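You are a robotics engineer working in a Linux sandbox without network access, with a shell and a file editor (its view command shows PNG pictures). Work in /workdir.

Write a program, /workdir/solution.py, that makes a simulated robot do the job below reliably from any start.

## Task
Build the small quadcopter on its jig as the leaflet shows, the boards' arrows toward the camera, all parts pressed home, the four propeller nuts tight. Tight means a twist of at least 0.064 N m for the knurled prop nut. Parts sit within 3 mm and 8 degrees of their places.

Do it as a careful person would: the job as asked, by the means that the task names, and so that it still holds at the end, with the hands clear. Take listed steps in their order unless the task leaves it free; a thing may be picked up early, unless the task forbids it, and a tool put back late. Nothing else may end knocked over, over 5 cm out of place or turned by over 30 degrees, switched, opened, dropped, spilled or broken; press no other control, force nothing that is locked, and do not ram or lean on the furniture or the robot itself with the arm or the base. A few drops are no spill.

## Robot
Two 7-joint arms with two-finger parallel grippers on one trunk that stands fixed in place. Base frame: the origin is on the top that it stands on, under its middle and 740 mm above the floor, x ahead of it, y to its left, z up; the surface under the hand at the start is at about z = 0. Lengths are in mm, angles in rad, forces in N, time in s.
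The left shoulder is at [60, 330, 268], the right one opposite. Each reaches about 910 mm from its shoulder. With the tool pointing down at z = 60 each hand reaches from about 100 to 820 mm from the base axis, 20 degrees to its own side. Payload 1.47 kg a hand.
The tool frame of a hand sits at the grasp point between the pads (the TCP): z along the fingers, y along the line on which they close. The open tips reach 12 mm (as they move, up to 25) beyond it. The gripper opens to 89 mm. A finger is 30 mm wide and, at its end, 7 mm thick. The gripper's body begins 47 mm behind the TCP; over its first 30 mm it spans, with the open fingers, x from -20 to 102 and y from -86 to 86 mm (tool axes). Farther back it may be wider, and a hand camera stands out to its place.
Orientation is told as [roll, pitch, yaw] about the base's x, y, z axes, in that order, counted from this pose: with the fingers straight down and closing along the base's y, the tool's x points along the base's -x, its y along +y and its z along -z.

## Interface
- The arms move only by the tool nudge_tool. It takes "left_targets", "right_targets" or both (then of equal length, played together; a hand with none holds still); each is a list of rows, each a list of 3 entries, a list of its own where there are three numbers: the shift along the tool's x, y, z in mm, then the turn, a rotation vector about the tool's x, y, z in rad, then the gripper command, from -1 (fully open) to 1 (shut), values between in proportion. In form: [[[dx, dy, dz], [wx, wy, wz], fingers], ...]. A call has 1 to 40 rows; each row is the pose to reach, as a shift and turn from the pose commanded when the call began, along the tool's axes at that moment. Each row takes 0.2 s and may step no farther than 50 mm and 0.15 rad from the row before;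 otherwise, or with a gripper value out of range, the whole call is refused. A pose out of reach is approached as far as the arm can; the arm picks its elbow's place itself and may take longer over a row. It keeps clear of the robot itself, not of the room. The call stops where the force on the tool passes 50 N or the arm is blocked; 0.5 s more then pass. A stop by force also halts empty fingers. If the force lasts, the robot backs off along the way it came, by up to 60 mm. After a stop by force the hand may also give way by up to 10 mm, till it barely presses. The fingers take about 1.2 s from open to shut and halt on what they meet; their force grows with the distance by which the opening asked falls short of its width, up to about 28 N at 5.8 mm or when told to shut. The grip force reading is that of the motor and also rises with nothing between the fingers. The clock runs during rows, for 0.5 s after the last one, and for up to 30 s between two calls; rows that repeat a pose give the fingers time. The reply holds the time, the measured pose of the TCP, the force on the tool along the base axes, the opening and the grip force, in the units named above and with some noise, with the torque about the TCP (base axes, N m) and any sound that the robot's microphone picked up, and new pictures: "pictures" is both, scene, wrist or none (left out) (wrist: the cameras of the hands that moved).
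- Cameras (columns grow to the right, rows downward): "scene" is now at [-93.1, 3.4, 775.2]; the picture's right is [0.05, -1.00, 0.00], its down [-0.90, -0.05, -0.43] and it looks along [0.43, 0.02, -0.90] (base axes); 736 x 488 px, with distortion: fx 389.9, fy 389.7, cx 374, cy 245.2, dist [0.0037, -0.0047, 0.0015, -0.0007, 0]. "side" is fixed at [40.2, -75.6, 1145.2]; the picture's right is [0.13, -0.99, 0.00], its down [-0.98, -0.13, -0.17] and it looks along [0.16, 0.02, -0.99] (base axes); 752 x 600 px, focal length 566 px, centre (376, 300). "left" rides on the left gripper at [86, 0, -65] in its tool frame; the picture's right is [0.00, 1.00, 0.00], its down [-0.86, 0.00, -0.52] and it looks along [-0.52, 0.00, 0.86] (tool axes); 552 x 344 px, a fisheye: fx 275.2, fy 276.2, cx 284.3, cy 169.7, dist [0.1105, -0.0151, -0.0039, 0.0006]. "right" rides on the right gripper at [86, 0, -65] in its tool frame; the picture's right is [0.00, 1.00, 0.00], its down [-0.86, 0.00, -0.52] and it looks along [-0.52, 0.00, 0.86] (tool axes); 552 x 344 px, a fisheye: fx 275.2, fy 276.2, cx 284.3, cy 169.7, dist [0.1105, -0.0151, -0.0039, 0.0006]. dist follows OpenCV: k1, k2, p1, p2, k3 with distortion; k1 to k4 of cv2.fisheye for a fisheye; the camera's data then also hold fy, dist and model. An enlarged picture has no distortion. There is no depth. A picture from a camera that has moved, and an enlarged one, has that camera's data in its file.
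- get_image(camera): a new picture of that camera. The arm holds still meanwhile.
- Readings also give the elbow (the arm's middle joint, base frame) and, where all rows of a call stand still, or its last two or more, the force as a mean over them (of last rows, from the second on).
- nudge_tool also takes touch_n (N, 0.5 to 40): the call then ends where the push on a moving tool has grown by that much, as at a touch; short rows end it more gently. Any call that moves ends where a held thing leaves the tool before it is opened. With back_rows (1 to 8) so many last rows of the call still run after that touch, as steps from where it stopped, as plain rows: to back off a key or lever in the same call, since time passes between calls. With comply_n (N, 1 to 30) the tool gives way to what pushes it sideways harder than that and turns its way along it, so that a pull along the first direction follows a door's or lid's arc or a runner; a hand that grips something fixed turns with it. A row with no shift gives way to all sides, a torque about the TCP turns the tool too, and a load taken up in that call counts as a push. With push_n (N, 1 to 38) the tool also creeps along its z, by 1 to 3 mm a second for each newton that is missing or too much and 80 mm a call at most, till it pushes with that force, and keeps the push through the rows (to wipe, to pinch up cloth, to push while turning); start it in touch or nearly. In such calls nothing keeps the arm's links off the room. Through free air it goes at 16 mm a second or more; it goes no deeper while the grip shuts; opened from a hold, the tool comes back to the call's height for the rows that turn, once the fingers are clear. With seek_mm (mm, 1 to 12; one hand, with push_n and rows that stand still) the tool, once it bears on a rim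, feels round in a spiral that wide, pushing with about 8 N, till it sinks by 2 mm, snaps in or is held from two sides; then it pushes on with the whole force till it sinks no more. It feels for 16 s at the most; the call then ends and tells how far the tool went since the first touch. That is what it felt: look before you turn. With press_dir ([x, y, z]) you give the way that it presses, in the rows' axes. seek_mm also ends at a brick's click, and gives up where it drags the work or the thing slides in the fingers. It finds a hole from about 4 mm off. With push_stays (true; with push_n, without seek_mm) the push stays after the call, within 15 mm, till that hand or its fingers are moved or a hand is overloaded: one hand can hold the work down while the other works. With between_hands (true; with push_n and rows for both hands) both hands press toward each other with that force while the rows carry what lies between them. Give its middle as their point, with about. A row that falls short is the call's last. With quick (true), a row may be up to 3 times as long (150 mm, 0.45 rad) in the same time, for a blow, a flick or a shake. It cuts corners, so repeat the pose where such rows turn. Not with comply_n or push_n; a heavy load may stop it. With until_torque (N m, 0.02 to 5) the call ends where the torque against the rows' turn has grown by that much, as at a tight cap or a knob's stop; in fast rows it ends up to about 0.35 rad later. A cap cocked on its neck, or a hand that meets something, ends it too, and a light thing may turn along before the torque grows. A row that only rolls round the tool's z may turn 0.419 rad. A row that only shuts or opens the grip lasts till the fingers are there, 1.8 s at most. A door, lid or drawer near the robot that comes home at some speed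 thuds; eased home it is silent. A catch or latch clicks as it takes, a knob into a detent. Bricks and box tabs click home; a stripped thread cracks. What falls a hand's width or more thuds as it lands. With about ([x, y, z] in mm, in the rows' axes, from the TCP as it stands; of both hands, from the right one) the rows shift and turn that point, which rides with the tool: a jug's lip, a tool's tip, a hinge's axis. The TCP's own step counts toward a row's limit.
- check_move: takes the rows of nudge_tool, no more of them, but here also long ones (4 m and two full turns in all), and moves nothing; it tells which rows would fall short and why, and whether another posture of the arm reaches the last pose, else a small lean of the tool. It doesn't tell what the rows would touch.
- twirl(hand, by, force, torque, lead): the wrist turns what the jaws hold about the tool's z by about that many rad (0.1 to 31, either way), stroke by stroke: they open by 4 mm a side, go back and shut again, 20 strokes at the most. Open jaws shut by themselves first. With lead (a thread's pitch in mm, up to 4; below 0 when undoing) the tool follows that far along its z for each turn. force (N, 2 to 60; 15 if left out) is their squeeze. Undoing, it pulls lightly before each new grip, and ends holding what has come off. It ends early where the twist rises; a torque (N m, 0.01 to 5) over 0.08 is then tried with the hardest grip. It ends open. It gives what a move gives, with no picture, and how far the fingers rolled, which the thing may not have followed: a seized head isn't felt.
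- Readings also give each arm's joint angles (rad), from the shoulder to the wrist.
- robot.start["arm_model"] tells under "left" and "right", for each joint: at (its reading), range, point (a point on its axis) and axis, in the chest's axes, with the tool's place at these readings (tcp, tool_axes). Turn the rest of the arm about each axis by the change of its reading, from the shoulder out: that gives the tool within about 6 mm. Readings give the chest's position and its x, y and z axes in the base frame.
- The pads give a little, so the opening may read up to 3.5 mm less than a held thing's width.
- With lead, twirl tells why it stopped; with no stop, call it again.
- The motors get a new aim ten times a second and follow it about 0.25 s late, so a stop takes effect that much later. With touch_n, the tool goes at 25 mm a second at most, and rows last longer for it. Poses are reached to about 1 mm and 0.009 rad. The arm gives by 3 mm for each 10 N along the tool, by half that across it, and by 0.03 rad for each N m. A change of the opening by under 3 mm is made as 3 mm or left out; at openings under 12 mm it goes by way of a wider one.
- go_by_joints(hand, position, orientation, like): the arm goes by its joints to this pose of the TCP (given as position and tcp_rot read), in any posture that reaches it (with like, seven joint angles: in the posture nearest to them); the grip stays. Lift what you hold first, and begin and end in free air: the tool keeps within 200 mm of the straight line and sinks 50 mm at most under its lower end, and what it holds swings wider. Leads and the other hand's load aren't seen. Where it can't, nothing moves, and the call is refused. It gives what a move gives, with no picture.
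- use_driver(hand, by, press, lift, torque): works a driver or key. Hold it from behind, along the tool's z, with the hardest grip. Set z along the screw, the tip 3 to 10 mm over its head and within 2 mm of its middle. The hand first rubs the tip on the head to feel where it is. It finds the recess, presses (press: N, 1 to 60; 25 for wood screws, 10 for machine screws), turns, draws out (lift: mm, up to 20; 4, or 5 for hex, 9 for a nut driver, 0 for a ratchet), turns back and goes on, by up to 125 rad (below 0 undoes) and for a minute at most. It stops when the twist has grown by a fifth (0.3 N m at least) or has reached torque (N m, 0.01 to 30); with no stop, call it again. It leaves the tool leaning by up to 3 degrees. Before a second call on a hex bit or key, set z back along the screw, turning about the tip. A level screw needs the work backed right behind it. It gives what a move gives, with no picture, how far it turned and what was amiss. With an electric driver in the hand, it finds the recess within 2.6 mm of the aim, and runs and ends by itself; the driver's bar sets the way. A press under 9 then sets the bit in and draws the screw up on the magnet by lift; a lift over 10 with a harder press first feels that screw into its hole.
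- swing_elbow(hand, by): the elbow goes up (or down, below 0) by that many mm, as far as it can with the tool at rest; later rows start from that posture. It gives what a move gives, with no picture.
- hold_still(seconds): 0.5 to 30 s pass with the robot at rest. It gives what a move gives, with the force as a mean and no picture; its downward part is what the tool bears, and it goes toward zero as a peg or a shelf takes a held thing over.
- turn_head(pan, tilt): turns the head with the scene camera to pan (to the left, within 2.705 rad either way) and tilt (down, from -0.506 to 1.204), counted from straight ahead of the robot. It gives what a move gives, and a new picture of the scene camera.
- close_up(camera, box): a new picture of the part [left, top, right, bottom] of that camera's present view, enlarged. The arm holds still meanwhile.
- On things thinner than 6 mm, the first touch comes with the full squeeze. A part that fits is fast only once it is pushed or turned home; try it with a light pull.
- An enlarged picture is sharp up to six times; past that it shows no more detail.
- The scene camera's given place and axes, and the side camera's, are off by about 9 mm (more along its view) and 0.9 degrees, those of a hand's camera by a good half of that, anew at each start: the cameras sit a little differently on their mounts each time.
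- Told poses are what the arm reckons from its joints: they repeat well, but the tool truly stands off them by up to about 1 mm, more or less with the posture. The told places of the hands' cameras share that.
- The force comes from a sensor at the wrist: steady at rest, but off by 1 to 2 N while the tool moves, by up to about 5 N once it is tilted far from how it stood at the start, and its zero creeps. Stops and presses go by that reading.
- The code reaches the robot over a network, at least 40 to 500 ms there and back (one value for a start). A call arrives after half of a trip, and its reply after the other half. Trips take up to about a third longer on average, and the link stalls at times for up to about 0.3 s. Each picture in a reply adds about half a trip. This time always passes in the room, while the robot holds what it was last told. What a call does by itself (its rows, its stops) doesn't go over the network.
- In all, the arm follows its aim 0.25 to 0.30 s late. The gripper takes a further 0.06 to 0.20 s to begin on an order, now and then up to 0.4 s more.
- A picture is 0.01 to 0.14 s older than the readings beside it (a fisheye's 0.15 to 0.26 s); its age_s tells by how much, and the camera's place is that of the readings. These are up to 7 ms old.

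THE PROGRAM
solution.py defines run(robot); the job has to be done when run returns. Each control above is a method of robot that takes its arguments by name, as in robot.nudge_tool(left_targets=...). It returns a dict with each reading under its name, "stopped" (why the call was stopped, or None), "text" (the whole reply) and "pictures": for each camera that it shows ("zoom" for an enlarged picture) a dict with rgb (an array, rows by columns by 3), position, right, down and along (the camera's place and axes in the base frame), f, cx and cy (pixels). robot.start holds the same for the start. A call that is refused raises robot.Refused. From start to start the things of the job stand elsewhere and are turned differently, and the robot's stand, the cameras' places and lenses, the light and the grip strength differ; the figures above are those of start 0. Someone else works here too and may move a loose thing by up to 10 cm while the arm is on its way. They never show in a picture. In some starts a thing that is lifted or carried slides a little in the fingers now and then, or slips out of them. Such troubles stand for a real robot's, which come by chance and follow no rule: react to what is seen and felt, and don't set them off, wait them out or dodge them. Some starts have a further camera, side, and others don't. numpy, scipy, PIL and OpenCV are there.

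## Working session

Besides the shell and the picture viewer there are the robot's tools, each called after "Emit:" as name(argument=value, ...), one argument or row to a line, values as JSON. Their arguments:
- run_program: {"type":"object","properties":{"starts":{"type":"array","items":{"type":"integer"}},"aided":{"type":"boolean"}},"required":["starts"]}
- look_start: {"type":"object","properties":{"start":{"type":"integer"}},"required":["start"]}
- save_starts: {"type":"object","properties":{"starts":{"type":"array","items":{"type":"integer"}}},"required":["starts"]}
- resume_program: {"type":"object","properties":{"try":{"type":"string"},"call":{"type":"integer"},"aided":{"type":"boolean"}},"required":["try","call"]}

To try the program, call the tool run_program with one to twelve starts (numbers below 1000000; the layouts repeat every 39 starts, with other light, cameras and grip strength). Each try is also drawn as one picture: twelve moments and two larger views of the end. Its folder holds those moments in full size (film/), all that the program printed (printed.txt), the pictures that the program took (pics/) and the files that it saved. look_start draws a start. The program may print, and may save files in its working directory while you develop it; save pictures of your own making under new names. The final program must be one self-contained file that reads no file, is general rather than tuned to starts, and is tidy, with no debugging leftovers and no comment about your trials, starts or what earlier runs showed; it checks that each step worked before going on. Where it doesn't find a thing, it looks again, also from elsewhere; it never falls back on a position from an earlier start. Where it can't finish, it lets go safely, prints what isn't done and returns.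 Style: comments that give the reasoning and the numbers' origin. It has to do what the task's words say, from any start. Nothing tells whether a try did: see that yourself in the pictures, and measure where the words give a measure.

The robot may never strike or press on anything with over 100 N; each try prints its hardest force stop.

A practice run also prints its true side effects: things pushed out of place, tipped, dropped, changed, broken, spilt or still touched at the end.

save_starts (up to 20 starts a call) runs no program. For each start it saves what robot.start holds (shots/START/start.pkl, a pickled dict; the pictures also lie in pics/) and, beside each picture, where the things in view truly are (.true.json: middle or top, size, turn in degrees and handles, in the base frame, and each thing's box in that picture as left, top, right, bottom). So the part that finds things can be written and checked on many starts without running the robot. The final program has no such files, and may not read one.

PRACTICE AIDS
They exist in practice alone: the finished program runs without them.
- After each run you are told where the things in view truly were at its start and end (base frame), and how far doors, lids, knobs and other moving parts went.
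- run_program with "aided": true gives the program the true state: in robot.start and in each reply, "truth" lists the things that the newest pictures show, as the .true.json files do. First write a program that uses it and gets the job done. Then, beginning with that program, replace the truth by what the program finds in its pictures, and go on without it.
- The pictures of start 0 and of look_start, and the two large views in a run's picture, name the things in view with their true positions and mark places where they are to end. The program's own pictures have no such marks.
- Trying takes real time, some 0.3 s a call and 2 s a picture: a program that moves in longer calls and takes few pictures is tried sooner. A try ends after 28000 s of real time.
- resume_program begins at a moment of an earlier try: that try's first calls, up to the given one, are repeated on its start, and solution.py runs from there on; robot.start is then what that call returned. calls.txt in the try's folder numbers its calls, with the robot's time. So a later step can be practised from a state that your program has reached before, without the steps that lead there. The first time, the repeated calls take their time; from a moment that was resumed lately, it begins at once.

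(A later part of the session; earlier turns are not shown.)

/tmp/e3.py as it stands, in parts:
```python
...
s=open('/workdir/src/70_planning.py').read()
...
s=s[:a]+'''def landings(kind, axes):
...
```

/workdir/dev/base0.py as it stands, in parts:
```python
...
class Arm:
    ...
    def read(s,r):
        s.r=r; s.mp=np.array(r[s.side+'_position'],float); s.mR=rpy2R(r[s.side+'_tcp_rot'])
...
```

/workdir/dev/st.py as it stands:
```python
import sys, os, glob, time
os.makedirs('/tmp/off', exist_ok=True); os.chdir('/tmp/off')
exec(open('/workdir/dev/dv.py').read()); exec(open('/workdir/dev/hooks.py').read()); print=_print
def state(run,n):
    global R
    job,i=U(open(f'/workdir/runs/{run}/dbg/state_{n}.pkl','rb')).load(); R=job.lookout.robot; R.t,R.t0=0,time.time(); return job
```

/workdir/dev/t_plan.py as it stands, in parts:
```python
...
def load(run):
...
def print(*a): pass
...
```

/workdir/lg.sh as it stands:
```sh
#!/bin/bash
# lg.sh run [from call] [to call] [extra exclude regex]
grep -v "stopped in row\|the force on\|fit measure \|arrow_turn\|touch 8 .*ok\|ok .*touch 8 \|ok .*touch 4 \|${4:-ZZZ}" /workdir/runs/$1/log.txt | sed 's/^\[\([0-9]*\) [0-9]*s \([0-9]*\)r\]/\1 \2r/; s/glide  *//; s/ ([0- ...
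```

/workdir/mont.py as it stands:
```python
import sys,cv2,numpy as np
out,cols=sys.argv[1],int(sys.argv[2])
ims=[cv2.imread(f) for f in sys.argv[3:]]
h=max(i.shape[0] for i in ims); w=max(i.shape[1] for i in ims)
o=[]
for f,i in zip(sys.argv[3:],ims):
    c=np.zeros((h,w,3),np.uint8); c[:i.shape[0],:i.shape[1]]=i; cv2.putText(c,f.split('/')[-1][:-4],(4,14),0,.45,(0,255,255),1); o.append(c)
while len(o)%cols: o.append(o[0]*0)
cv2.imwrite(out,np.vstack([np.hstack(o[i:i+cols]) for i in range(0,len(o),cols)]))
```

```bash
cd /workdir && W=170 ./lg.sh 032_start76 55 90; echo; W=170 ./lg.sh 032_start77 845 890; echo; W=170 ./lg.sh 032_start96 900 940
```

```text
57 204r look_round left [226. 134. 4.] spee[227,134,5]79 ante[284,78,7]69 nut[172,198,7]83 nut[308,134,7]82 nut[214,4,7]78
58 206r next_move left spee[227,134,4]79 cost 5.9 w 38 margin 5.0 lean 0.00->0.00 goal [394.96 263.81 23.8 ] seat
63 214r fit pick 0.96 [-0.65 -0.4 -0.07 0. -0.01 -0.04] colour 1.00
67 224r pick width 38.1 force 27.8
71 238r fit measure_grip 0.77 [ 0.54 -0.6 -1.37 0.04 -0.24 -0.24] colour 0.89
71 238r fit align 0.91 [0.13 0.05 0.34 0.02 0. 0.02] 
73 246r stop touch 14 off [ 1.04 0.22 40.47] F [0.2, 0.0, 0.6] w 38.1 sq 28.1
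73 246r >>>> The speed control board did not go down; leading it on anew.
75 252r fit measure_grip 0.73 [ 0.38 -0.73 -0.74 -0.03 -0.27 -0.2 ] colour 0.81
75 253r fit align 0.91 [ 0.15 -0.01 0.07 0.03 0. 0.01] 
77 262r stop touch 14 off [ 1.22 -0.86 37.35] F [2.6, -1.2, -0.8] w 38.1 sq 28.3
77 262r >>>> The speed control board did not go down; leading it on anew.
79 269r fit measure_grip 0.79 [ 0.36 -0.4 -1.25 -0.09 0.51 -0.18] colour 0.89
79 269r fit align 0.94 [-0.63 -0.04 0.16 0.01 0.01 0.02] 
81 285r stop touch 14 off [ 0.91 -0.13 10.37] F [-0.2, -0.2, 0.8] w 38.1 sq 28.3
84 292r fit height_on_seat 0.88 [ 1.47 0.1 0.05 0.07 0.1 -0.04] colour 0.81
84 292r ==== step 1 flight control board at x 0, y 0 of the frame
87 301r look_round left [265. -70. 4.] flig[265,-70,4]82 nut[324,-124,7]83 nut[214,5,7]80 came[280,-128,10]80 rece[327,-11,6]78
88 303r next_move left flig[265,-70,5]82 cost 7.3 w 38 margin 5.0 lean 0.00->0.00 goal [394.96 263.81 32.8 ] seat

847 3147r look_round left [532. 231. 12.] batt[530,232,11]84
848 3149r next_move left batt[530,232,12]84 cost 12.7 w 60 margin 5.0 lean 0.00->0.00 goal [394.04 264.38 62.3 ] seat
853 3155r fit pick 0.90 [ 0.16 0.02 -0.05 0.03 0.07 0.03] colour 1.00
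857 3161r pick width 60.0 force 27.9
861 3170r fit measure_grip 0.73 [-0.24 -0.63 0.07 -0.09 -0.15 -0.04] colour 0.65
861 3170r fit align 0.92 [ 0.77 -0.09 0.6 0.03 -0. -0.09] 
863 3177r stop touch 14 off [ 0.04 -0.23 18.34] F [-1.2, -0.5, 0.2] w 60.0 sq 27.5
863 3177r >>>> The battery did not go down; leading it on anew.
865 3180r fit measure_grip 0.77 [-0.42 -0.36 0.12 -0.1 -0.21 -0.03] colour 0.65
865 3180r fit align 0.92 [ 0.44 0.16 0.55 0.03 0.01 -0.1 ] 
867 3186r stop touch 14 off [ 0.46 0.16 17.69] F [-0.6, 0.0, -0.4] w 60.0 sq 28.0
867 3186r >>>> The battery did not go down; leading it on anew.
869 3190r fit measure_grip 0.73 [-0.52 -0.44 -0.14 -0.13 -0.18 -0.02] colour 0.65
869 3190r fit align 0.91 [ 0.37 0.17 0.69 0.03 0.01 -0.11] 
871 3197r stop touch 14 off [ 0.32 -0.88 18.35] F [-0.9, 0.0, 0.2] w 60.0 sq 27.2
871 3197r >>>> The battery did not go down; leading it on anew.
873 3200r fit measure_grip 0.75 [-0.37 -0.6 -0.17 -0.09 -0.22 -0.03] colour 0.65
873 3200r fit align 0.76 [ 0.33 1.16 -1.14 -0.01 0.02 -0.11] 
875 3210r stop touch 14 off [ 0.6 -0.67 14.17] F [-0.9, 0.2, 1.3] w 60.0 sq 27.3
878 3215r fit height_on_seat 0.91 [ 0.1 -0.72 1.11 0.4 -0.02 0.08] colour 0.65
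883 3223r press True aim [-0.01 -0.53 -3.5 ] at [ 0.91 -0.47 2.14] rot [-0.06 -0.28 0.05] F [-3.9 2.7 13.4] w 0.0 
884 3226r press True aim [-1.5 0.35 -7. ] at [ 0.81 -0.37 1.94] rot [-0.09 -0.39 0.05] F [-5.1 2.2 18.7] w 0.0 
885 3230r nudge_tool ['heard: snap']
885 3230r press True aim [ -3.07 1.06 -10.5 ] at [ 0.41 -0.57 1.14] rot [-0.26 -0.65 -0.07] F [-5.6 -1. 23.8] w 0.0 
886 3233r press True aim [0. 0. 1.14] at [ 0.21 -0.27 1.34] rot [0. 0. 0.05] F [0.3 0.3 0.8] w 0.0 
887 3235r press True aim [ 0. 0. 12.] at [ 0.01 0.03 11.64] rot [-0.03 -0.11 -0.07] F [-0.4 0.1 0. ] w 0.0 
889 3241r ==== end

900 3404r look_round left [477. -77. 12.] batt[478,-78,11]86
901 3407r next_move left batt[478,-78,12]86 cost 7.8 w 60 margin 5.0 lean 0.01->0.00 goal [344.48 13.74 62.3 ] seat
906 3416r fit pick 0.97 [ 0.45 -0.21 0.09 -0.1 -0.53 -0.05] colour 1.00
910 3423r pick width 60.0 force 27.1
914 3431r fit measure_grip 0.84 [ 0.64 -0.24 -0.28 0.04 -0.23 0.07] colour 0.26
914 3431r fit align 0.46 [-0.01 -1.17 0.78 -0. 0.01 0.06] 
916 3440r stop touch 14 off [ 0.41 0.98 18.47] F [0.8, 3.2, 2.1] w 60.0 sq 27.0
916 3440r >>>> The battery did not go down; leading it on anew.
918 3444r fit measure_grip 0.84 [ 0.64 0.13 -0.01 0.03 -0.22 0.12] colour 0.26
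918 3444r fit align 0.86 [ 0.27 0.49 0.62 0.01 -0. 0.08] 
920 3451r stop touch 14 off [-0.05 0.41 17.93] F [-0.1, 1.0, -0.2] w 60.0 sq 27.1
920 3451r >>>> The battery did not go down; leading it on anew.
922 3456r fit measure_grip 0.84 [ 0.5 0.1 0.01 -0.04 -0.24 0.14] colour 0.26
922 3456r fit align 0.87 [ 0.21 0.63 0.72 -0. -0. 0.11] 
924 3467r stop touch 14 off [-0.21 -1.08 12.63] F [-0.1, 0.3, 1.3] w 60.0 sq 27.5
927 3473r fit height_on_seat 0.79 [ 0.34 0.11 -0.69 0.45 0.05 0.02] colour 0.91
932 3482r press True aim [ 0.49 0.38 -3.5 ] at [ 0.51 -0.48 0.18] rot [-0.19 -0.07 0.12] F [-2. 1.2 8.4] w 0.0 
933 3486r press True aim [-0.31 1.05 -7. ] at [ 0.51 -0.68 0.08] rot [-0.09 -0.16 0.06] F [-2.4 3.5 14.1] w 0.0 
934 3490r nudge_tool ['heard: snap']
934 3490r press True aim [ -1.18 2.26 -10.5 ] at [ 0.01 -0.58 -1.02] rot [-0.37 -0.33 0. ] F [-3.6 2.3 19. ] w 0.0 
935 3493r press True aim [ 0. 0. -1.02] at [-0.09 -0.48 -0.92] rot [-0.11 0.02 0.06] F [0.1 0.7 0.9] w 0.0 
936 3495r press True aim [ 0. 0. 12.] at [-0.29 -0.18 12.18] rot [-0.14 -0.09 0.06] F [0.1 0. 0.2] w 0.0 
940 3503r ==== end
```

```bash
cd /workdir && grep -n ">>>> Trying\|>>>> Looking" runs/032_start{77,82,74,96}/log.txt | cut -c1-150; W=200 ./lg.sh 032_start77 715 770
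```

```text
runs/032_start77/log.txt:9:[31 51s 131r] >>>> Trying anew: the speed control board has moved.
runs/032_start77/log.txt:11:[34 54s 136r] >>>> Looking on: the speed control board is not where it was seen.
runs/032_start77/log.txt:403:[719 1340s 2483r] >>>> Trying anew: the fingers met something beside the nut.
runs/032_start77/log.txt:409:[736 1375s 2543r] >>>> Trying anew: the fingers met something beside the nut.
runs/032_start82/log.txt:20:[33 62s 118r] >>>> Trying anew: the left hand did not get through.
runs/032_start82/log.txt:38:[44 85s 152r] >>>> Trying anew: the left hand did not get through.
runs/032_start82/log.txt:58:[92 163s 284r] >>>> Trying anew: the right hand did not get through.
runs/032_start82/log.txt:159:[404 509s 861r] >>>> Trying anew: the fingers met something beside the receiver.
runs/032_start82/log.txt:166:[434 563s 946r] >>>> Trying anew: the fingers met something beside the receiver.
runs/032_start82/log.txt:341:[881 1131s 1815r] >>>> Trying anew: the guard has moved.
runs/032_start82/log.txt:343:[885 1137s 1823r] >>>> Looking on: the guard is not where it was seen.
runs/032_start74/log.txt:44:[131 153s 329r] >>>> Trying anew: something lies under the video board.
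runs/032_start74/log.txt:400:[814 1631s 2927r] >>>> Trying anew: the left hand did not get through.
runs/032_start96/log.txt:134:[334 556s 904r] >>>> Trying anew: something lies under the antenna.
717 2481r fit pick 0.83 [ 0.99 0.92 0. -0.01 0.01 -0. ] colour 1.00
719 2483r stop touch 4 off [ 0.16 -0.28 20.09] F [-0.3, -0.3, 0.1] w 26.4 sq 0.0
719 2483r >>>> Trying anew: the fingers met something beside the nut.
728 2520r fallen_pose nut [164.31 155.72 7. ] share 0.83 lean 0 lowest -0.0 truth []
729 2532r look_round left [164. 156. 7.] nut[164,156,7]100F
729 2533r next_move left nut[164,156,7]100F cost 9.2 w 16.3 margin 5.0 lean 0.00->0.00 goal [439.05 186.1 46.4 ] seat
734 2541r fit pick 0.83 [ 0.53 0. 0.06 0.01 0.01 -0. ] colour 1.00
736 2543r stop touch 4 off [-0.45 -0.41 17.14] F [-0.4, -0.5, -0.3] w 26.4 sq 0.0
736 2543r >>>> Trying anew: the fingers met something beside the nut.
750 2632r hand_eye (array([ 1.95, -1.3 , 3.73, 0.42, -0.1 , 0.04]), array([394.04, 264.38, 21.4 ]), np.float64(167.2))
756 2683r fallen_pose nut [163.62 156.6 7. ] share 0.84 lean 0 lowest -0.0 truth []
757 2690r look_round right [164. 157. 7.] nut[164,157,7]100F
757 2690r next_move right nut[164,157,7]100F cost 7.8 w 16.3 margin 5.0 lean 0.00->0.00 goal [437.92 186.72 46.4 ] seat
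762 2697r fit pick 0.78 [-0.4 0.73 0.06 0.02 0. -0. ] colour 1.00
766 2705r pick width 16.8 force 27.8
770 2715r fit measure_grip 0.92 [-0.19 -0.12 0.52 0.01 -0.08 -0. ] colour 1.00
770 2717r fit align 0.29 [-0.05 -0.31 -0.24 0.04 0.04 0.1 ] 
```

```bash
cd /workdir && sed -n 396,410p runs/032_start77/log.txt | cut -c1-260; echo; sed -n 150,172p runs/032_start82/log.txt | cut -c1-260; echo;  sed -n 4,62p runs/032_start82/log.txt | cut -c1-330
```

```text
[707 1328s 2464r]   fit height_on_seat 0.86 [ 0.14  0.31  0.59  0.04  0.02 -0.  ] colour 1.00
[707 1328s 2464r] ==== step 17 nut at x -60, y 66 of the frame
[711 1333s 2471r] look_round left [165. 156.   7.] nut[164,155,7]83 (2r)
[712 1333s 2473r]   fit measure 0.84 [-0.03 -0.06  0.01 -0.01  0.01 -0.  ] 
[712 1333s 2474r] next_move left nut[164,156,7]83 cost 5.2 w 16.3 margin 5.0 lean 0.00->0.00 goal [439.05 186.1   46.4 ] seat (10r)
[717 1338s 2481r]   fit pick 0.83 [ 0.99  0.92  0.   -0.01  0.01 -0.  ] colour 1.00
[719 1340s 2483r] glide     stop touch 4 off [ 0.16 -0.28 20.09] F [-0.3, -0.3, 0.1] w 26.4 sq 0.0 (1r)
[719 1340s 2483r] >>>> Trying anew: the fingers met something beside the nut.
[728 1355s 2520r] fallen_pose nut [164.31 155.72   7.  ] share 0.83 lean 0 lowest -0.0 truth [] (12r)
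[729 1355s 2532r] look_round left [164. 156.   7.] nut[164,156,7]100F (12r)
[729 1355s 2533r] next_move left nut[164,156,7]100F cost 9.2 w 16.3 margin 5.0 lean 0.00->0.00 goal [439.05 186.1   46.4 ] seat (50r)
[734 1372s 2541r]   fit pick 0.83 [ 0.53  0.    0.06  0.01  0.01 -0.  ] colour 1.00
[736 1375s 2543r] glide     stop touch 4 off [-0.45 -0.41 17.14] F [-0.4, -0.5, -0.3] w 26.4 sq 0.0 (2r)
[736 1375s 2543r] >>>> Trying anew: the fingers met something beside the nut.
[750 1403s 2632r] hand_eye (array([ 1.95, -1.3 ,  3.73,  0.42, -0.1 ,  0.04]), array([394.04, 264.38,  21.4 ]), np.float64(167.2)) (47r)

[383 484s 827r]   fit measure_grip 0.90 [-0.99 -0.27  1.08  0.    0.66  0.06] colour 0.00
[385 489s 833r] nudge_tool ["stopped in row 12 (right hand): the force on the tool changed by as much as was asked; the commanded pose now lies on the row's line, as far along as the tool got"]
[385 489s 833r] glide     stop touch 2.5 off [0.21 0.35 1.36] F [0.3, 0.0, 0.4] w 17.9 sq 28.0 (3r)
[392 497s 843r] look_round right [157.  72.   6.] rece[158,71,6]81 (2r)
[393 497s 845r]   fit measure 0.87 [ 0.01 -0.   -0.06 -0.13 -0.04  0.32] 
[397 497s 848r] next_move right rece[157,72,6]81 cost 11.7 w 18.0 margin 5.0 lean 0.75->0.61 goal [ 253.56 -158.7     1.25] TABLE 90>12>0 (12r)
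[402 505s 857r]   fit pick 1.00 [ 0.43 -1.01 -0.09 -0.05 -0.03 -0.2 ] colour 0.87
[404 509s 861r] nudge_tool ["stopped in row 10 (right hand): the force on the tool changed by as much as was asked; the commanded pose now lies on the row's line, as far along as the tool got"]
[404 509s 861r] glide     stop touch 4 off [-0.63  0.82  5.26] F [0.1, 0.0, 0.9] w 28.1 sq 0.1 (4r)
[404 509s 861r] >>>> Trying anew: the fingers met something beside the receiver.
[418 531s 914r] fallen_pose receiver [156.74  72.16   6.  ] share 0.84 lean 90 lowest -0.0 truth [] (22r)
[419 531s 930r] look_round left [157.  72.   6.] rece[157,72,6]100F (16r)
[427 531s 935r] next_move left rece[157,72,6]100F cost 12.3 w 18.0 margin 5.0 lean 0.75->0.61 goal [ 253.34 -158.7     1.25] TABLE 90>12>0 (73r)
[432 559s 942r]   fit pick 0.94 [ 0.34  0.57  0.14 -0.06 -0.04 -0.06] colour 0.87
[434 563s 946r] nudge_tool ["stopped in row 10 (left hand): the force on the tool changed by as much as was asked; the commanded pose now lies on the row's line, as far along as the tool got"]
[434 563s 946r] glide     stop touch 4 off [ 0.23 -0.11  4.73] F [0.8, 0.4, 1.2] w 28.1 sq 0.0 (3r)
[434 563s 946r] >>>> Trying anew: the fingers met something beside the receiver.
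[445 578s 994r] fallen_pose receiver [156.49  72.1    6.  ] share 0.83 lean 90 lowest -0.0 truth [] (23r)
[446 578s 1011r] look_round left [156.  72.   6.] rece[156,72,6]100F (16r)
[581 578s 1120r] next_move left rece[156,72,6]100F cost 22.7 w 18.0 margin 5.0 lean 0.13->1.03 goal [ 253.   -158.89    2.44] TABLE 90>24>0 (174r)
[586 649s 1128r]   fit pick 0.85 [ 0.59  0.24  0.   -0.01 -0.   -0.13] colour 1.00
[588 653s 1131r] glide     ok   touch 4 off [0.2  0.1  0.52] F [0.8, 0.3, 0.7] w 28.1 sq 0.1 (2r)
[590 656s 1134r] pick width 17.9 force 28.0 (14r)

[26 35s 85r] ==== step 0 speed control board at x 0, y 0 of the frame
[28 51s 101r] look_round left [ 236. -317.    4.] spee[236,-316,4]76 nut[170,-367,7]77 nut[266,-263,7]75 (4r)
[29 51s 104r]   fit measure 0.95 [ 0.08  0.38  0.2  -0.12 -0.08 -0.04] 
[29 51s 106r] next_move left spee[236,-316,5]76 cost 16.0 w 38 margin 5.0 lean 0.00->0.00 goal [344.71  13.76  23.8 ] seat (21r)
[29 51s 107r] REFUSED go_by_joints it found no way there; nothing moved
[29 51s 107r] swing FAILED to [ 235.6  -316.12  123.74] at [ 284.3 -201.5  135.2] (2r)
[29 51s 108r] REFUSED go_by_joints it found no way there; nothing moved
[29 51s 108r] swing FAILED to [ 235.6  -316.12  190.  ] at [ 284.3 -201.5  135.2] (0r)
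[30 55s 110r] REFUSED go_by_joints it found no way there; nothing moved
[30 55s 110r] swing FAILED to [ 235.6  -316.12  123.74] at [ 284.2 -200.4  189.8] (0r)
[31 58s 113r] REFUSED go_by_joints it found no way there; nothing moved
[31 58s 113r] swing FAILED to [ 235.6  -316.12  123.74] at [207.3 -20.  190.1] (1r)
[32 60s 116r] REFUSED go_by_joints it found no way there; nothing moved
[32 60s 116r] swing FAILED to [ 235.6  -316.12  190.  ] at [ 284.5 -200.8  189.9] (0r)
[33 62s 118r] REFUSED go_by_joints it found no way there; nothing moved
[33 62s 118r] swing FAILED to [ 235.6  -316.12  123.74] at [207.2 -19.8 190.5] (0r)
[33 62s 118r] >>>> Trying anew: the left hand did not get through.
[35 64s 124r] look_round left [ 236. -316.    5.] spee[236,-316,5]80 nut[169,-367,7]74 nut[265,-263,7]73 (3r)
[36 64s 126r]   fit measure 0.98 [ 0.14  0.13 -0.01 -0.02  0.08 -0.09] 
[36 64s 127r] next_move left spee[236,-316,5]80 cost 22.0 w 38 margin 5.0 lean 0.00->0.00 goal [344.71  13.76  23.8 ] seat (9r)
[36 64s 129r] REFUSED go_by_joints it found no way there; nothing moved
[36 64s 129r] swing FAILED to [ 235.5  -316.24  123.72] at [ 324.1 -227.9  134.6] (1r)
[37 68s 131r] REFUSED go_by_joints it found no way there; nothing moved
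[37 68s 131r] swing FAILED to [ 235.5  -316.24  123.72] at [ 323.8 -227.6  189.8] (0r)
[38 70s 134r] REFUSED go_by_joints it found no way there; nothing moved
[38 70s 134r] swing FAILED to [ 235.5  -316.24  123.72] at [222.6 -13.4 189.6] (1r)
[40 75s 139r] REFUSED go_by_joints it found no way there; nothing moved
[40 75s 139r] swing FAILED to [ 235.5  -316.24  123.72] at [222.8 -13.4 190.3] (0r)
[42 80s 146r] REFUSED go_by_joints it found no way there; nothing moved
[42 80s 146r] swing FAILED to [ 235.5  -316.24  123.72] at [ 248.4 -179.1  232.2] (0r)
[42 80s 146r] swing FAILED to [ 235.5  -316.24  123.72] at [ 248.4 -179.1  232.2] (3r)
[44 85s 152r] REFUSED go_by_joints it found no way there; nothing moved
[44 85s 152r] swing FAILED to [ 235.5  -316.24  123.72] at [ 248.4 -180.6  233.7] (1r)
[44 85s 152r] swing FAILED to [ 235.5  -316.24  123.72] at [ 248.4 -180.6  233.7] (3r)
[44 85s 152r] >>>> Trying anew: the left hand did not get through.
[56 108s 194r] hand_eye (array([ 0.73,  0.19, -7.53,  0.38, -0.14, -0.27]), array([344.53,  13.03,  21.4 ]), np.float64(167.29)) (7r)
[58 118s 205r] look_round right [ 236. -316.    5.] spee[235,-317,5]80 nut[168,-366,7]80 nut[265,-263,7]77 (3r)
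[59 118s 207r]   fit measure 0.98 [-0.22  0.04 -0.2  -0.01 -0.02 -0.22] 
[59 118s 208r] next_move right spee[235,-316,4]80 cost 14.3 w 38 margin 5.0 lean 0.20->0.20 goal [ 218.29 -150.88    0.  ] TABLE 0>0>0 (56r)
[64 124s 215r]   fit pick 0.96 [ 0.13 -0.21 -0.2  -0.   -0.01 -0.  ] colour 1.00
[66 128s 220r] glide     ok   touch 4 off [-0.06 -0.06  0.37] F [0.2, 0.1, 0.1] w 47.6 sq 0.1 (4r)
[68 131s 225r] pick width 38.0 force 26.8 (18r)
[71 138s 240r] glide     ok   touch 8 off [-0.11 -0.42  0.38] F [0.3, -0.2, 0.0] w 38.0 sq 26.1 (7r)
[72 138s 242r]   fit measure_grip 0.82 [ 0.09  0.09  0.15 -0.06  0.02  0.01] colour 0.81
[74 143s 250r] nudge_tool ["stopped in row 12 (right hand): the force on the tool changed by as much as was asked; the commanded pose now lies on the row's line, as far along as the tool got"]
[74 143s 250r] glide     stop touch 2.5 off [0.   0.21 1.44] F [0.3, -0.1, 0.5] w 38.0 sq 26.4 (6r)
[80 149s 263r] look_round right [ 218. -151.    4.] nut[128,-67,7]84 nut[265,-263,7]77 spee[219,-151,5]80 ante[295,-160,7]73 rece[168,-70,6]76 came[213,-65,10]76 (2r)
[81 149s 265r]   fit measure 0.97 [-0.01 -0.06 -0.   -0.01 -0.06  0.56] 
[81 149s 265r] next_move right spee[219,-151,4]80 cost 7.1 w 38 margin 5.0 lean 0.00->0.00 goal [344.53  13.03  23.8 ] seat (9r)
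[86 153s 271r]   fit pick 0.91 [ 0.09  0.29 -0.12 -0.01 -0.03  0.07] colour 1.00
[88 157s 274r] glide     ok   touch 4 off [-0.05  0.59  0.08] F [0.5, 0.3, 0.2] w 48.1 sq 0.0 (3r)
[90 160s 278r] pick width 38.0 force 28.2 (13r)
[92 163s 284r] go_by_joints ['stopped (right hand): the held thing left the tool; the commanded pose is now the measured one']
[92 163s 284r] swing FAILED to [344.78  12.97 128.43] at [ 236.1 -124.3  140.5] (3r)
[92 163s 284r] >>>> Trying anew: the right hand did not get through.
[93 164s 285r] >>>> The speed control board has fallen out of the fingers.
[95 166s 291r] look_round right [ 236. -124.    0.] ante[327,-172,7]65 nut[126,-66,7]83 rece[169,-70,6]71 came[213,-65,10]70 spee[354,-98,4]37F (4r)
[98 173s 300r] look_round right [ 236. -124.    0.] spee[354,-98,4]37F ante[329,-172,7]57 came[215,-65,10]90 nut[129,-66,7]84 rece[170,-70,6]70 (2r)
[104 183s 326r] fallen_pose speed control board [355.7  -97.45   7.69] share 0.84 lean 172 lowest 0.1 truth [] (10r)
```

```bash
cd /workdir && python3 mont.py v/a.png 2 runs/032_start77/dbg/0717_pick.jpg runs/032_start77/dbg/0734_pick.jpg runs/032_start82/dbg/0402_pick.jpg runs/032_start82/dbg/0432_pick.jpg; cat > /tmp/q.py <<'EOF'
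exec(open('/workdir/dev/st.py').read())
for f in ('032_start77/dbg/0717','032_start77/dbg/0734','032_start82/dbg/0402','032_start82/dbg/0432'):
    d=pickle.load(open(f'/workdir/runs/{f}_pick.pkl','rb')); s=d['screens'][0][1]; print(f,'eye',d['pose'][:3,3],'finger at',s[:3,3],'x',s[:3,0],'z',s[:3,2])
EOF
python3 /tmp/q.py; sed -n 713,721p runs/032_start77/calls.txt;  sed -n 398,405p runs/032_start82/calls.txt
```

```text
032_start77/dbg/0717 eye [235.18 107.66 123.14] finger at [154.14 140.73  52.73] x [ 0.82 -0.57 -0.  ] z [ 0.  0. -1.]
032_start77/dbg/0734 eye [ 95.69 105.3  123.53] finger at [153.9  170.35  52.96] x [-0.82 -0.57 -0.  ] z [ 0.  0. -1.]
032_start82/dbg/0402 eye [222.41 -39.28  55.02] finger at [146.68  51.69  58.47] x [ 0.37 -0.63 -0.68] z [-0.34  0.59 -0.73]
032_start82/dbg/0432 eye [217.3  -31.01  53.72] finger at [146.96  52.13  58.24] x [ 0.37 -0.63 -0.68] z [-0.35  0.59 -0.73]
713 1335.7 s nudge_tool
714 1336.9 s nudge_tool
715 1336.9 s check_move
716 1338.1 s nudge_tool
717 1338.2 s close_up
718 1339.2 s nudge_tool
719 1340.4 s nudge_tool
720 1342.0 s nudge_tool
721 1343.1 s nudge_tool
398 502.1 s go_by_joints
399 503.6 s nudge_tool
400 503.7 s check_move
401 505.0 s nudge_tool
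402 505.2 s close_up
403 506.3 s nudge_tool
404 509.1 s nudge_tool
405 511.1 s nudge_tool
```

View /workdir/v/a.png

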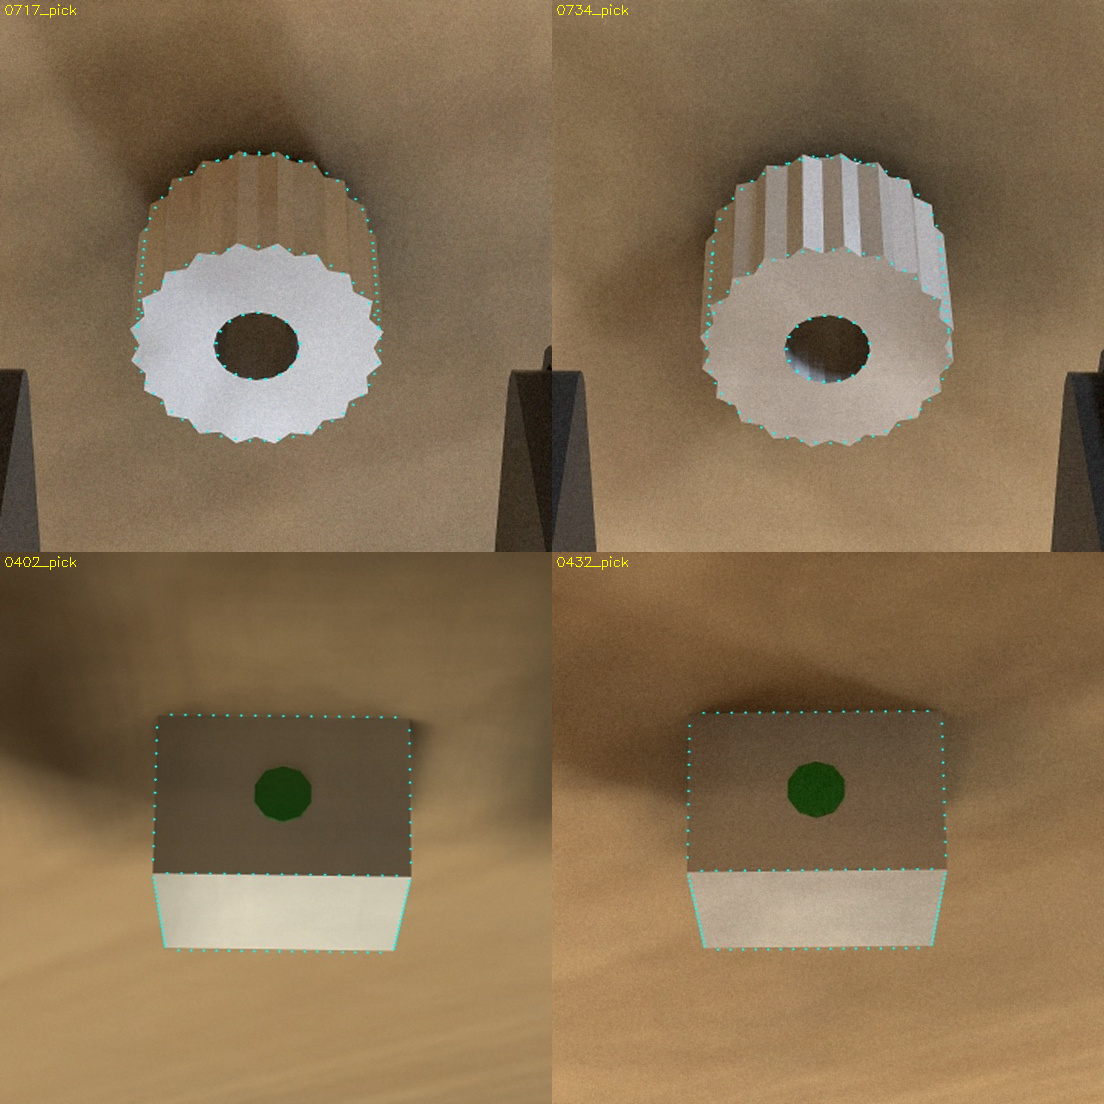

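```bash
cd /workdir && sed -n 32,56p runs/032_start74/log.txt | cut -c1-230; echo; sed -n 120,150p runs/032_start96/log.txt | cut -c1-230; echo; grep -h "touch 2.5" runs/032_*/log.txt runs/029_*/log.txt runs/031_*/log.txt | sed 's/.*touch 2.5//' | cut -c1-70 | awk '{printf "%s; ", $0} END {print ""}' | sed 's/ sq[^;]*;/;/g; s/  */ /g' | grep -o "off \[[^]]*\]" | awk '{gsub(/[\[\]]/," "); printf "%s ", $4}'
```

```text
[100 116s 261r] ==== step 2 video board at x 0, y 0 of the frame
[104 120s 269r] look_round left [89. 50.  5.] vide[89,50,5]77 ante[116,24,7]56 (3r)
[105 120s 272r]   fit measure 0.92 [ 0.1  -0.01  0.14  0.02 -0.06 -0.25] 
[110 120s 281r] is_allowed NO right 48.0 [87.38 64.57 29.7 ] z [ 0.05 -0.34 -0.94] x [-0.14  0.93 -0.34] (1r)
[114 120s 282r] next_move left vide[90,50,5]77 cost 27.2 w 38 margin 2.5 lean 0.65->0.65 goal [237.   131.09   0.  ] TABLE 0>0>0 (21r)
[119 131s 292r]   fit pick 0.83 [ 1.06  0.09 -0.26  0.06  0.    0.09] colour 0.98
[121 135s 297r] glide     ok   touch 4 off [-0.68  0.12 -0.46] F [-3.0, 0.0, -0.5] w 42.4 sq 0.0 (5r)
[123 138s 303r] pick width 38.0 force 27.9 (20r)
[128 150s 320r] glide     ok   touch 8 off [-0.6   0.23  0.69] F [-0.8, 0.6, -0.9] w 38.0 sq 28.2 (5r)
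[129 150s 323r]   fit measure_grip 0.78 [-1.06  0.8  -1.49  0.03  8.69 -0.03] colour 0.08
[131 153s 329r] nudge_tool ["stopped in row 6 (left hand): the force on the tool changed by as much as was asked; the commanded pose now lies on the row's line, as far along as the tool got"]
[131 153s 329r] glide     stop touch 2.5 off [-0.1   0.49  6.53] F [-0.9, 0.7, -0.3] w 38.0 sq 27.6 (2r)
[131 153s 329r] >>>> Trying anew: something lies under the video board.
[137 167s 351r] glide     ok   touch 8 off [0.   0.66 0.24] F [-3.6, 0.3, -0.4] w 38.0 sq 28.0 (8r)
[138 167s 354r]   fit measure_grip 0.86 [-1.09  0.87 -1.78 -0.03  8.45  0.06] colour 0.00
[140 171s 358r] nudge_tool ["stopped in row 7 (left hand): the force on the tool changed by as much as was asked; the commanded pose now lies on the row's line, as far along as the tool got"]
[140 171s 358r] glide     stop touch 2.5 off [5.72 1.07 6.91] F [-4.0, 0.6, 0.1] w 38.0 sq 27.1 (2r)
[150 181s 374r] look_round left [91. 51.  4.] vide[93,53,4]80 ante[116,23,7]65 (2r)
[151 181s 376r]   fit measure 0.95 [ 0.04 -0.04  0.04  0.03 -0.02  0.09] 
[179 181s 387r] next_move left vide[93,53,4]80 cost 26.9 w 38 margin 5.0 lean 0.65->0.65 goal [237.   131.09   0.  ] TABLE 0>0>0 (24r)
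[184 192s 394r]   fit pick 0.92 [ 0.35 -0.62  0.08 -0.03  0.06 -0.1 ] colour 0.98
[186 196s 399r] glide     ok   touch 4 off [-0.1   0.15  0.23] F [-3.1, 0.0, -0.4] w 46.8 sq 0.1 (4r)
[188 199s 403r] pick width 38.0 force 27.8 (16r)
[191 205s 414r] glide     ok   touch 8 off [-0.19  0.51  0.2 ] F [-3.5, 0.3, -0.6] w 38.0 sq 27.8 (5r)
[192 205s 416r]   fit measure_grip 0.83 [-0.16  0.49  0.07 -0.01 -0.55  0.14] colour 0.00

[317 516s 848r]   fit measure 0.82 [-5.66  0.48 -3.18  0.61  3.42 -0.  ] 
[317 516s 849r]   fit measure 0.54 [-0.72  0.09  0.13  0.65  4.08 -0.  ] 
[319 524s 859r]   fit measure 0.47 [-3.98  0.25  0.76 -0.15 -1.97  0.  ] 
[319 524s 859r]   fit measure 0.39 [ 2.76 -0.15 -1.52  0.55  0.51  0.  ] 
[319 524s 859r]   fit measure 0.87 [-4.43  0.29 -0.3   0.79  2.82 -0.  ] 
[319 524s 859r]   fit measure 0.47 [ 1.72 -0.3   0.23  0.33  3.96 -0.  ] 
[319 524s 861r] next_move right ante[420,-394,16]61 cost 26.4 w 22.0 margin 5.0 lean 0.50->0.71 goal [288.12 206.72   4.86] TABLE 100>86>86 (65r)
[324 533s 871r]   fit pick 0.87 [ 0.74  0.4  -0.15  0.19 -0.31 -0.05] colour 0.65
[326 538s 876r] glide     ok   touch 4 off [ 0.37  0.37 -0.05] F [-0.4, -0.2, 0.0] w 32.0 sq 0.1 (3r)
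[328 541s 880r] pick width 22.8 force 28.1 (19r)
[331 552s 894r] glide     ok   touch 8 off [ 0.07 -0.28  0.12] F [-1.1, -0.4, 0.0] w 16.8 sq 27.9 (6r)
[332 552s 897r]   fit antenna 0.22 [ 0.  0.  0. -0.  0.  0.] tip [0. 0. 0.] off goal [ 0.13 -0.33 25.16]
[334 556s 904r] nudge_tool ["stopped in row 6 (right hand): the force on the tool changed by as much as was asked; the commanded pose now lies on the row's line, as far along as the tool got"]
[334 556s 904r] glide     stop touch 2.5 off [ 0.37 -0.78  7.12] F [-0.8, -0.4, 0.1] w 16.8 sq 28.1 (3r)
[334 556s 904r] >>>> Trying anew: something lies under the antenna.
[338 568s 921r] glide     ok   touch 8 off [ 0.16  0.75 -0.34] F [-0.7, 0.1, -0.2] w 16.4 sq 27.7 (6r)
[339 568s 923r]   fit antenna 0.13 [ 0.  0.  0. -0. -0. -0.] tip [0. 0. 0.] off goal [ 0.05  0.9  24.67]
[341 572s 929r] nudge_tool ["stopped in row 5 (right hand): the force on the tool changed by as much as was asked; the commanded pose now lies on the row's line, as far along as the tool got"]
[341 572s 929r] glide     stop touch 2.5 off [-0.24  0.35  7.26] F [0.2, 0.1, 1.6] w 16.4 sq 28.0 (3r)
[347 580s 943r] look_round right [ 421. -394.   16.] oran[389,-336,20]87 teal[398,-286,20]86 ante[409,-394,12]47 (4r)
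[348 580s 947r]   fit measure 0.41 [-1.19 -0.    0.7   0.18 -0.92  0.  ] 
[348 580s 948r]   fit measure 0.49 [ 5.17  0.13 -5.15 -0.11  2.47  0.  ] 
[348 580s 948r]   fit measure 0.92 [-4.32  0.03  0.6   1.45  2.26 -0.  ] 
[348 580s 948r]   fit measure 0.35 [ 2.18 -0.48 -1.46 -0.48  2.32  0.  ] 
[350 587s 956r]   fit measure 0.36 [-0.76 -0.19 -0.46  0.27  2.77 -0.  ] 
[350 587s 956r]   fit measure 0.31 [-0.91  0.02  0.38 -0.82  0.06 -0.  ] 
[350 587s 956r]   fit measure 0.67 [-2.51 -0.28 -1.43 -0.09  2.86 -0.  ] 
[350 587s 957r]   fit measure 0.37 [ 1.11  0.25 -0.06 -0.7   2.59  0.  ] 
[350 587s 960r] next_move right ante[410,-394,14]47 cost 23.2 w 16.6 margin 5.0 lean 0.32->0.57 goal [ 283.61 -272.74    4.86] TABLE 100>86>86 (25r)
[355 599s 974r]   fit pick 0.85 [-0.26  0.15  0.23 -0.17  0.32 -0.14] colour 0.33
[357 604s 979r] glide     ok   touch 4 off [0.73 0.57 0.47] F [-0.1, -0.2, 1.2] w 26.4 sq 0.0 (4r)

6.53 6.91 2.18 1.5 2.68 2.85 1.33 1.47 1.95 2.09 1.8 1.9 1.44 1.84 2.35 1.44 2.13 1.36 1.68 1.36 1.65 3.82 1.71 2.02 1.42 1.13 2.14 2.47 2.17 1.32 1.09 2.05 0.77 2.35 2.69 1.92 1.29 1.83 2.56 4.79 7.12 7.26 2.51 2.53 1.45 1.95 2.21 2.22 1.59 2.18 1.23 2.02 1.92 1.17 1.42 1.71 1.46 2.2 2.62 2.29 1.74 1.46 1.41 1.41 1.96 2.33 1.38 2.58 3.24 0.72 2.2 1.61 1.78 3.37 1.64 2.08 1.37 1.36 2.03 0.79 1.71 1.39 1.98 2.15 3.21 2.97 3.49 2.04 4.43 1.39 2.17 1.29 1.4 2.12 1.09 1.25 1.03 0.76 2.29 1.89 2.07 1.88 1.57 2.01 1.69 1.83 1.71 1.87 2.45 1.67 0.89 1.59 1.39 1.88 0.08 1.59 0.6 
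```

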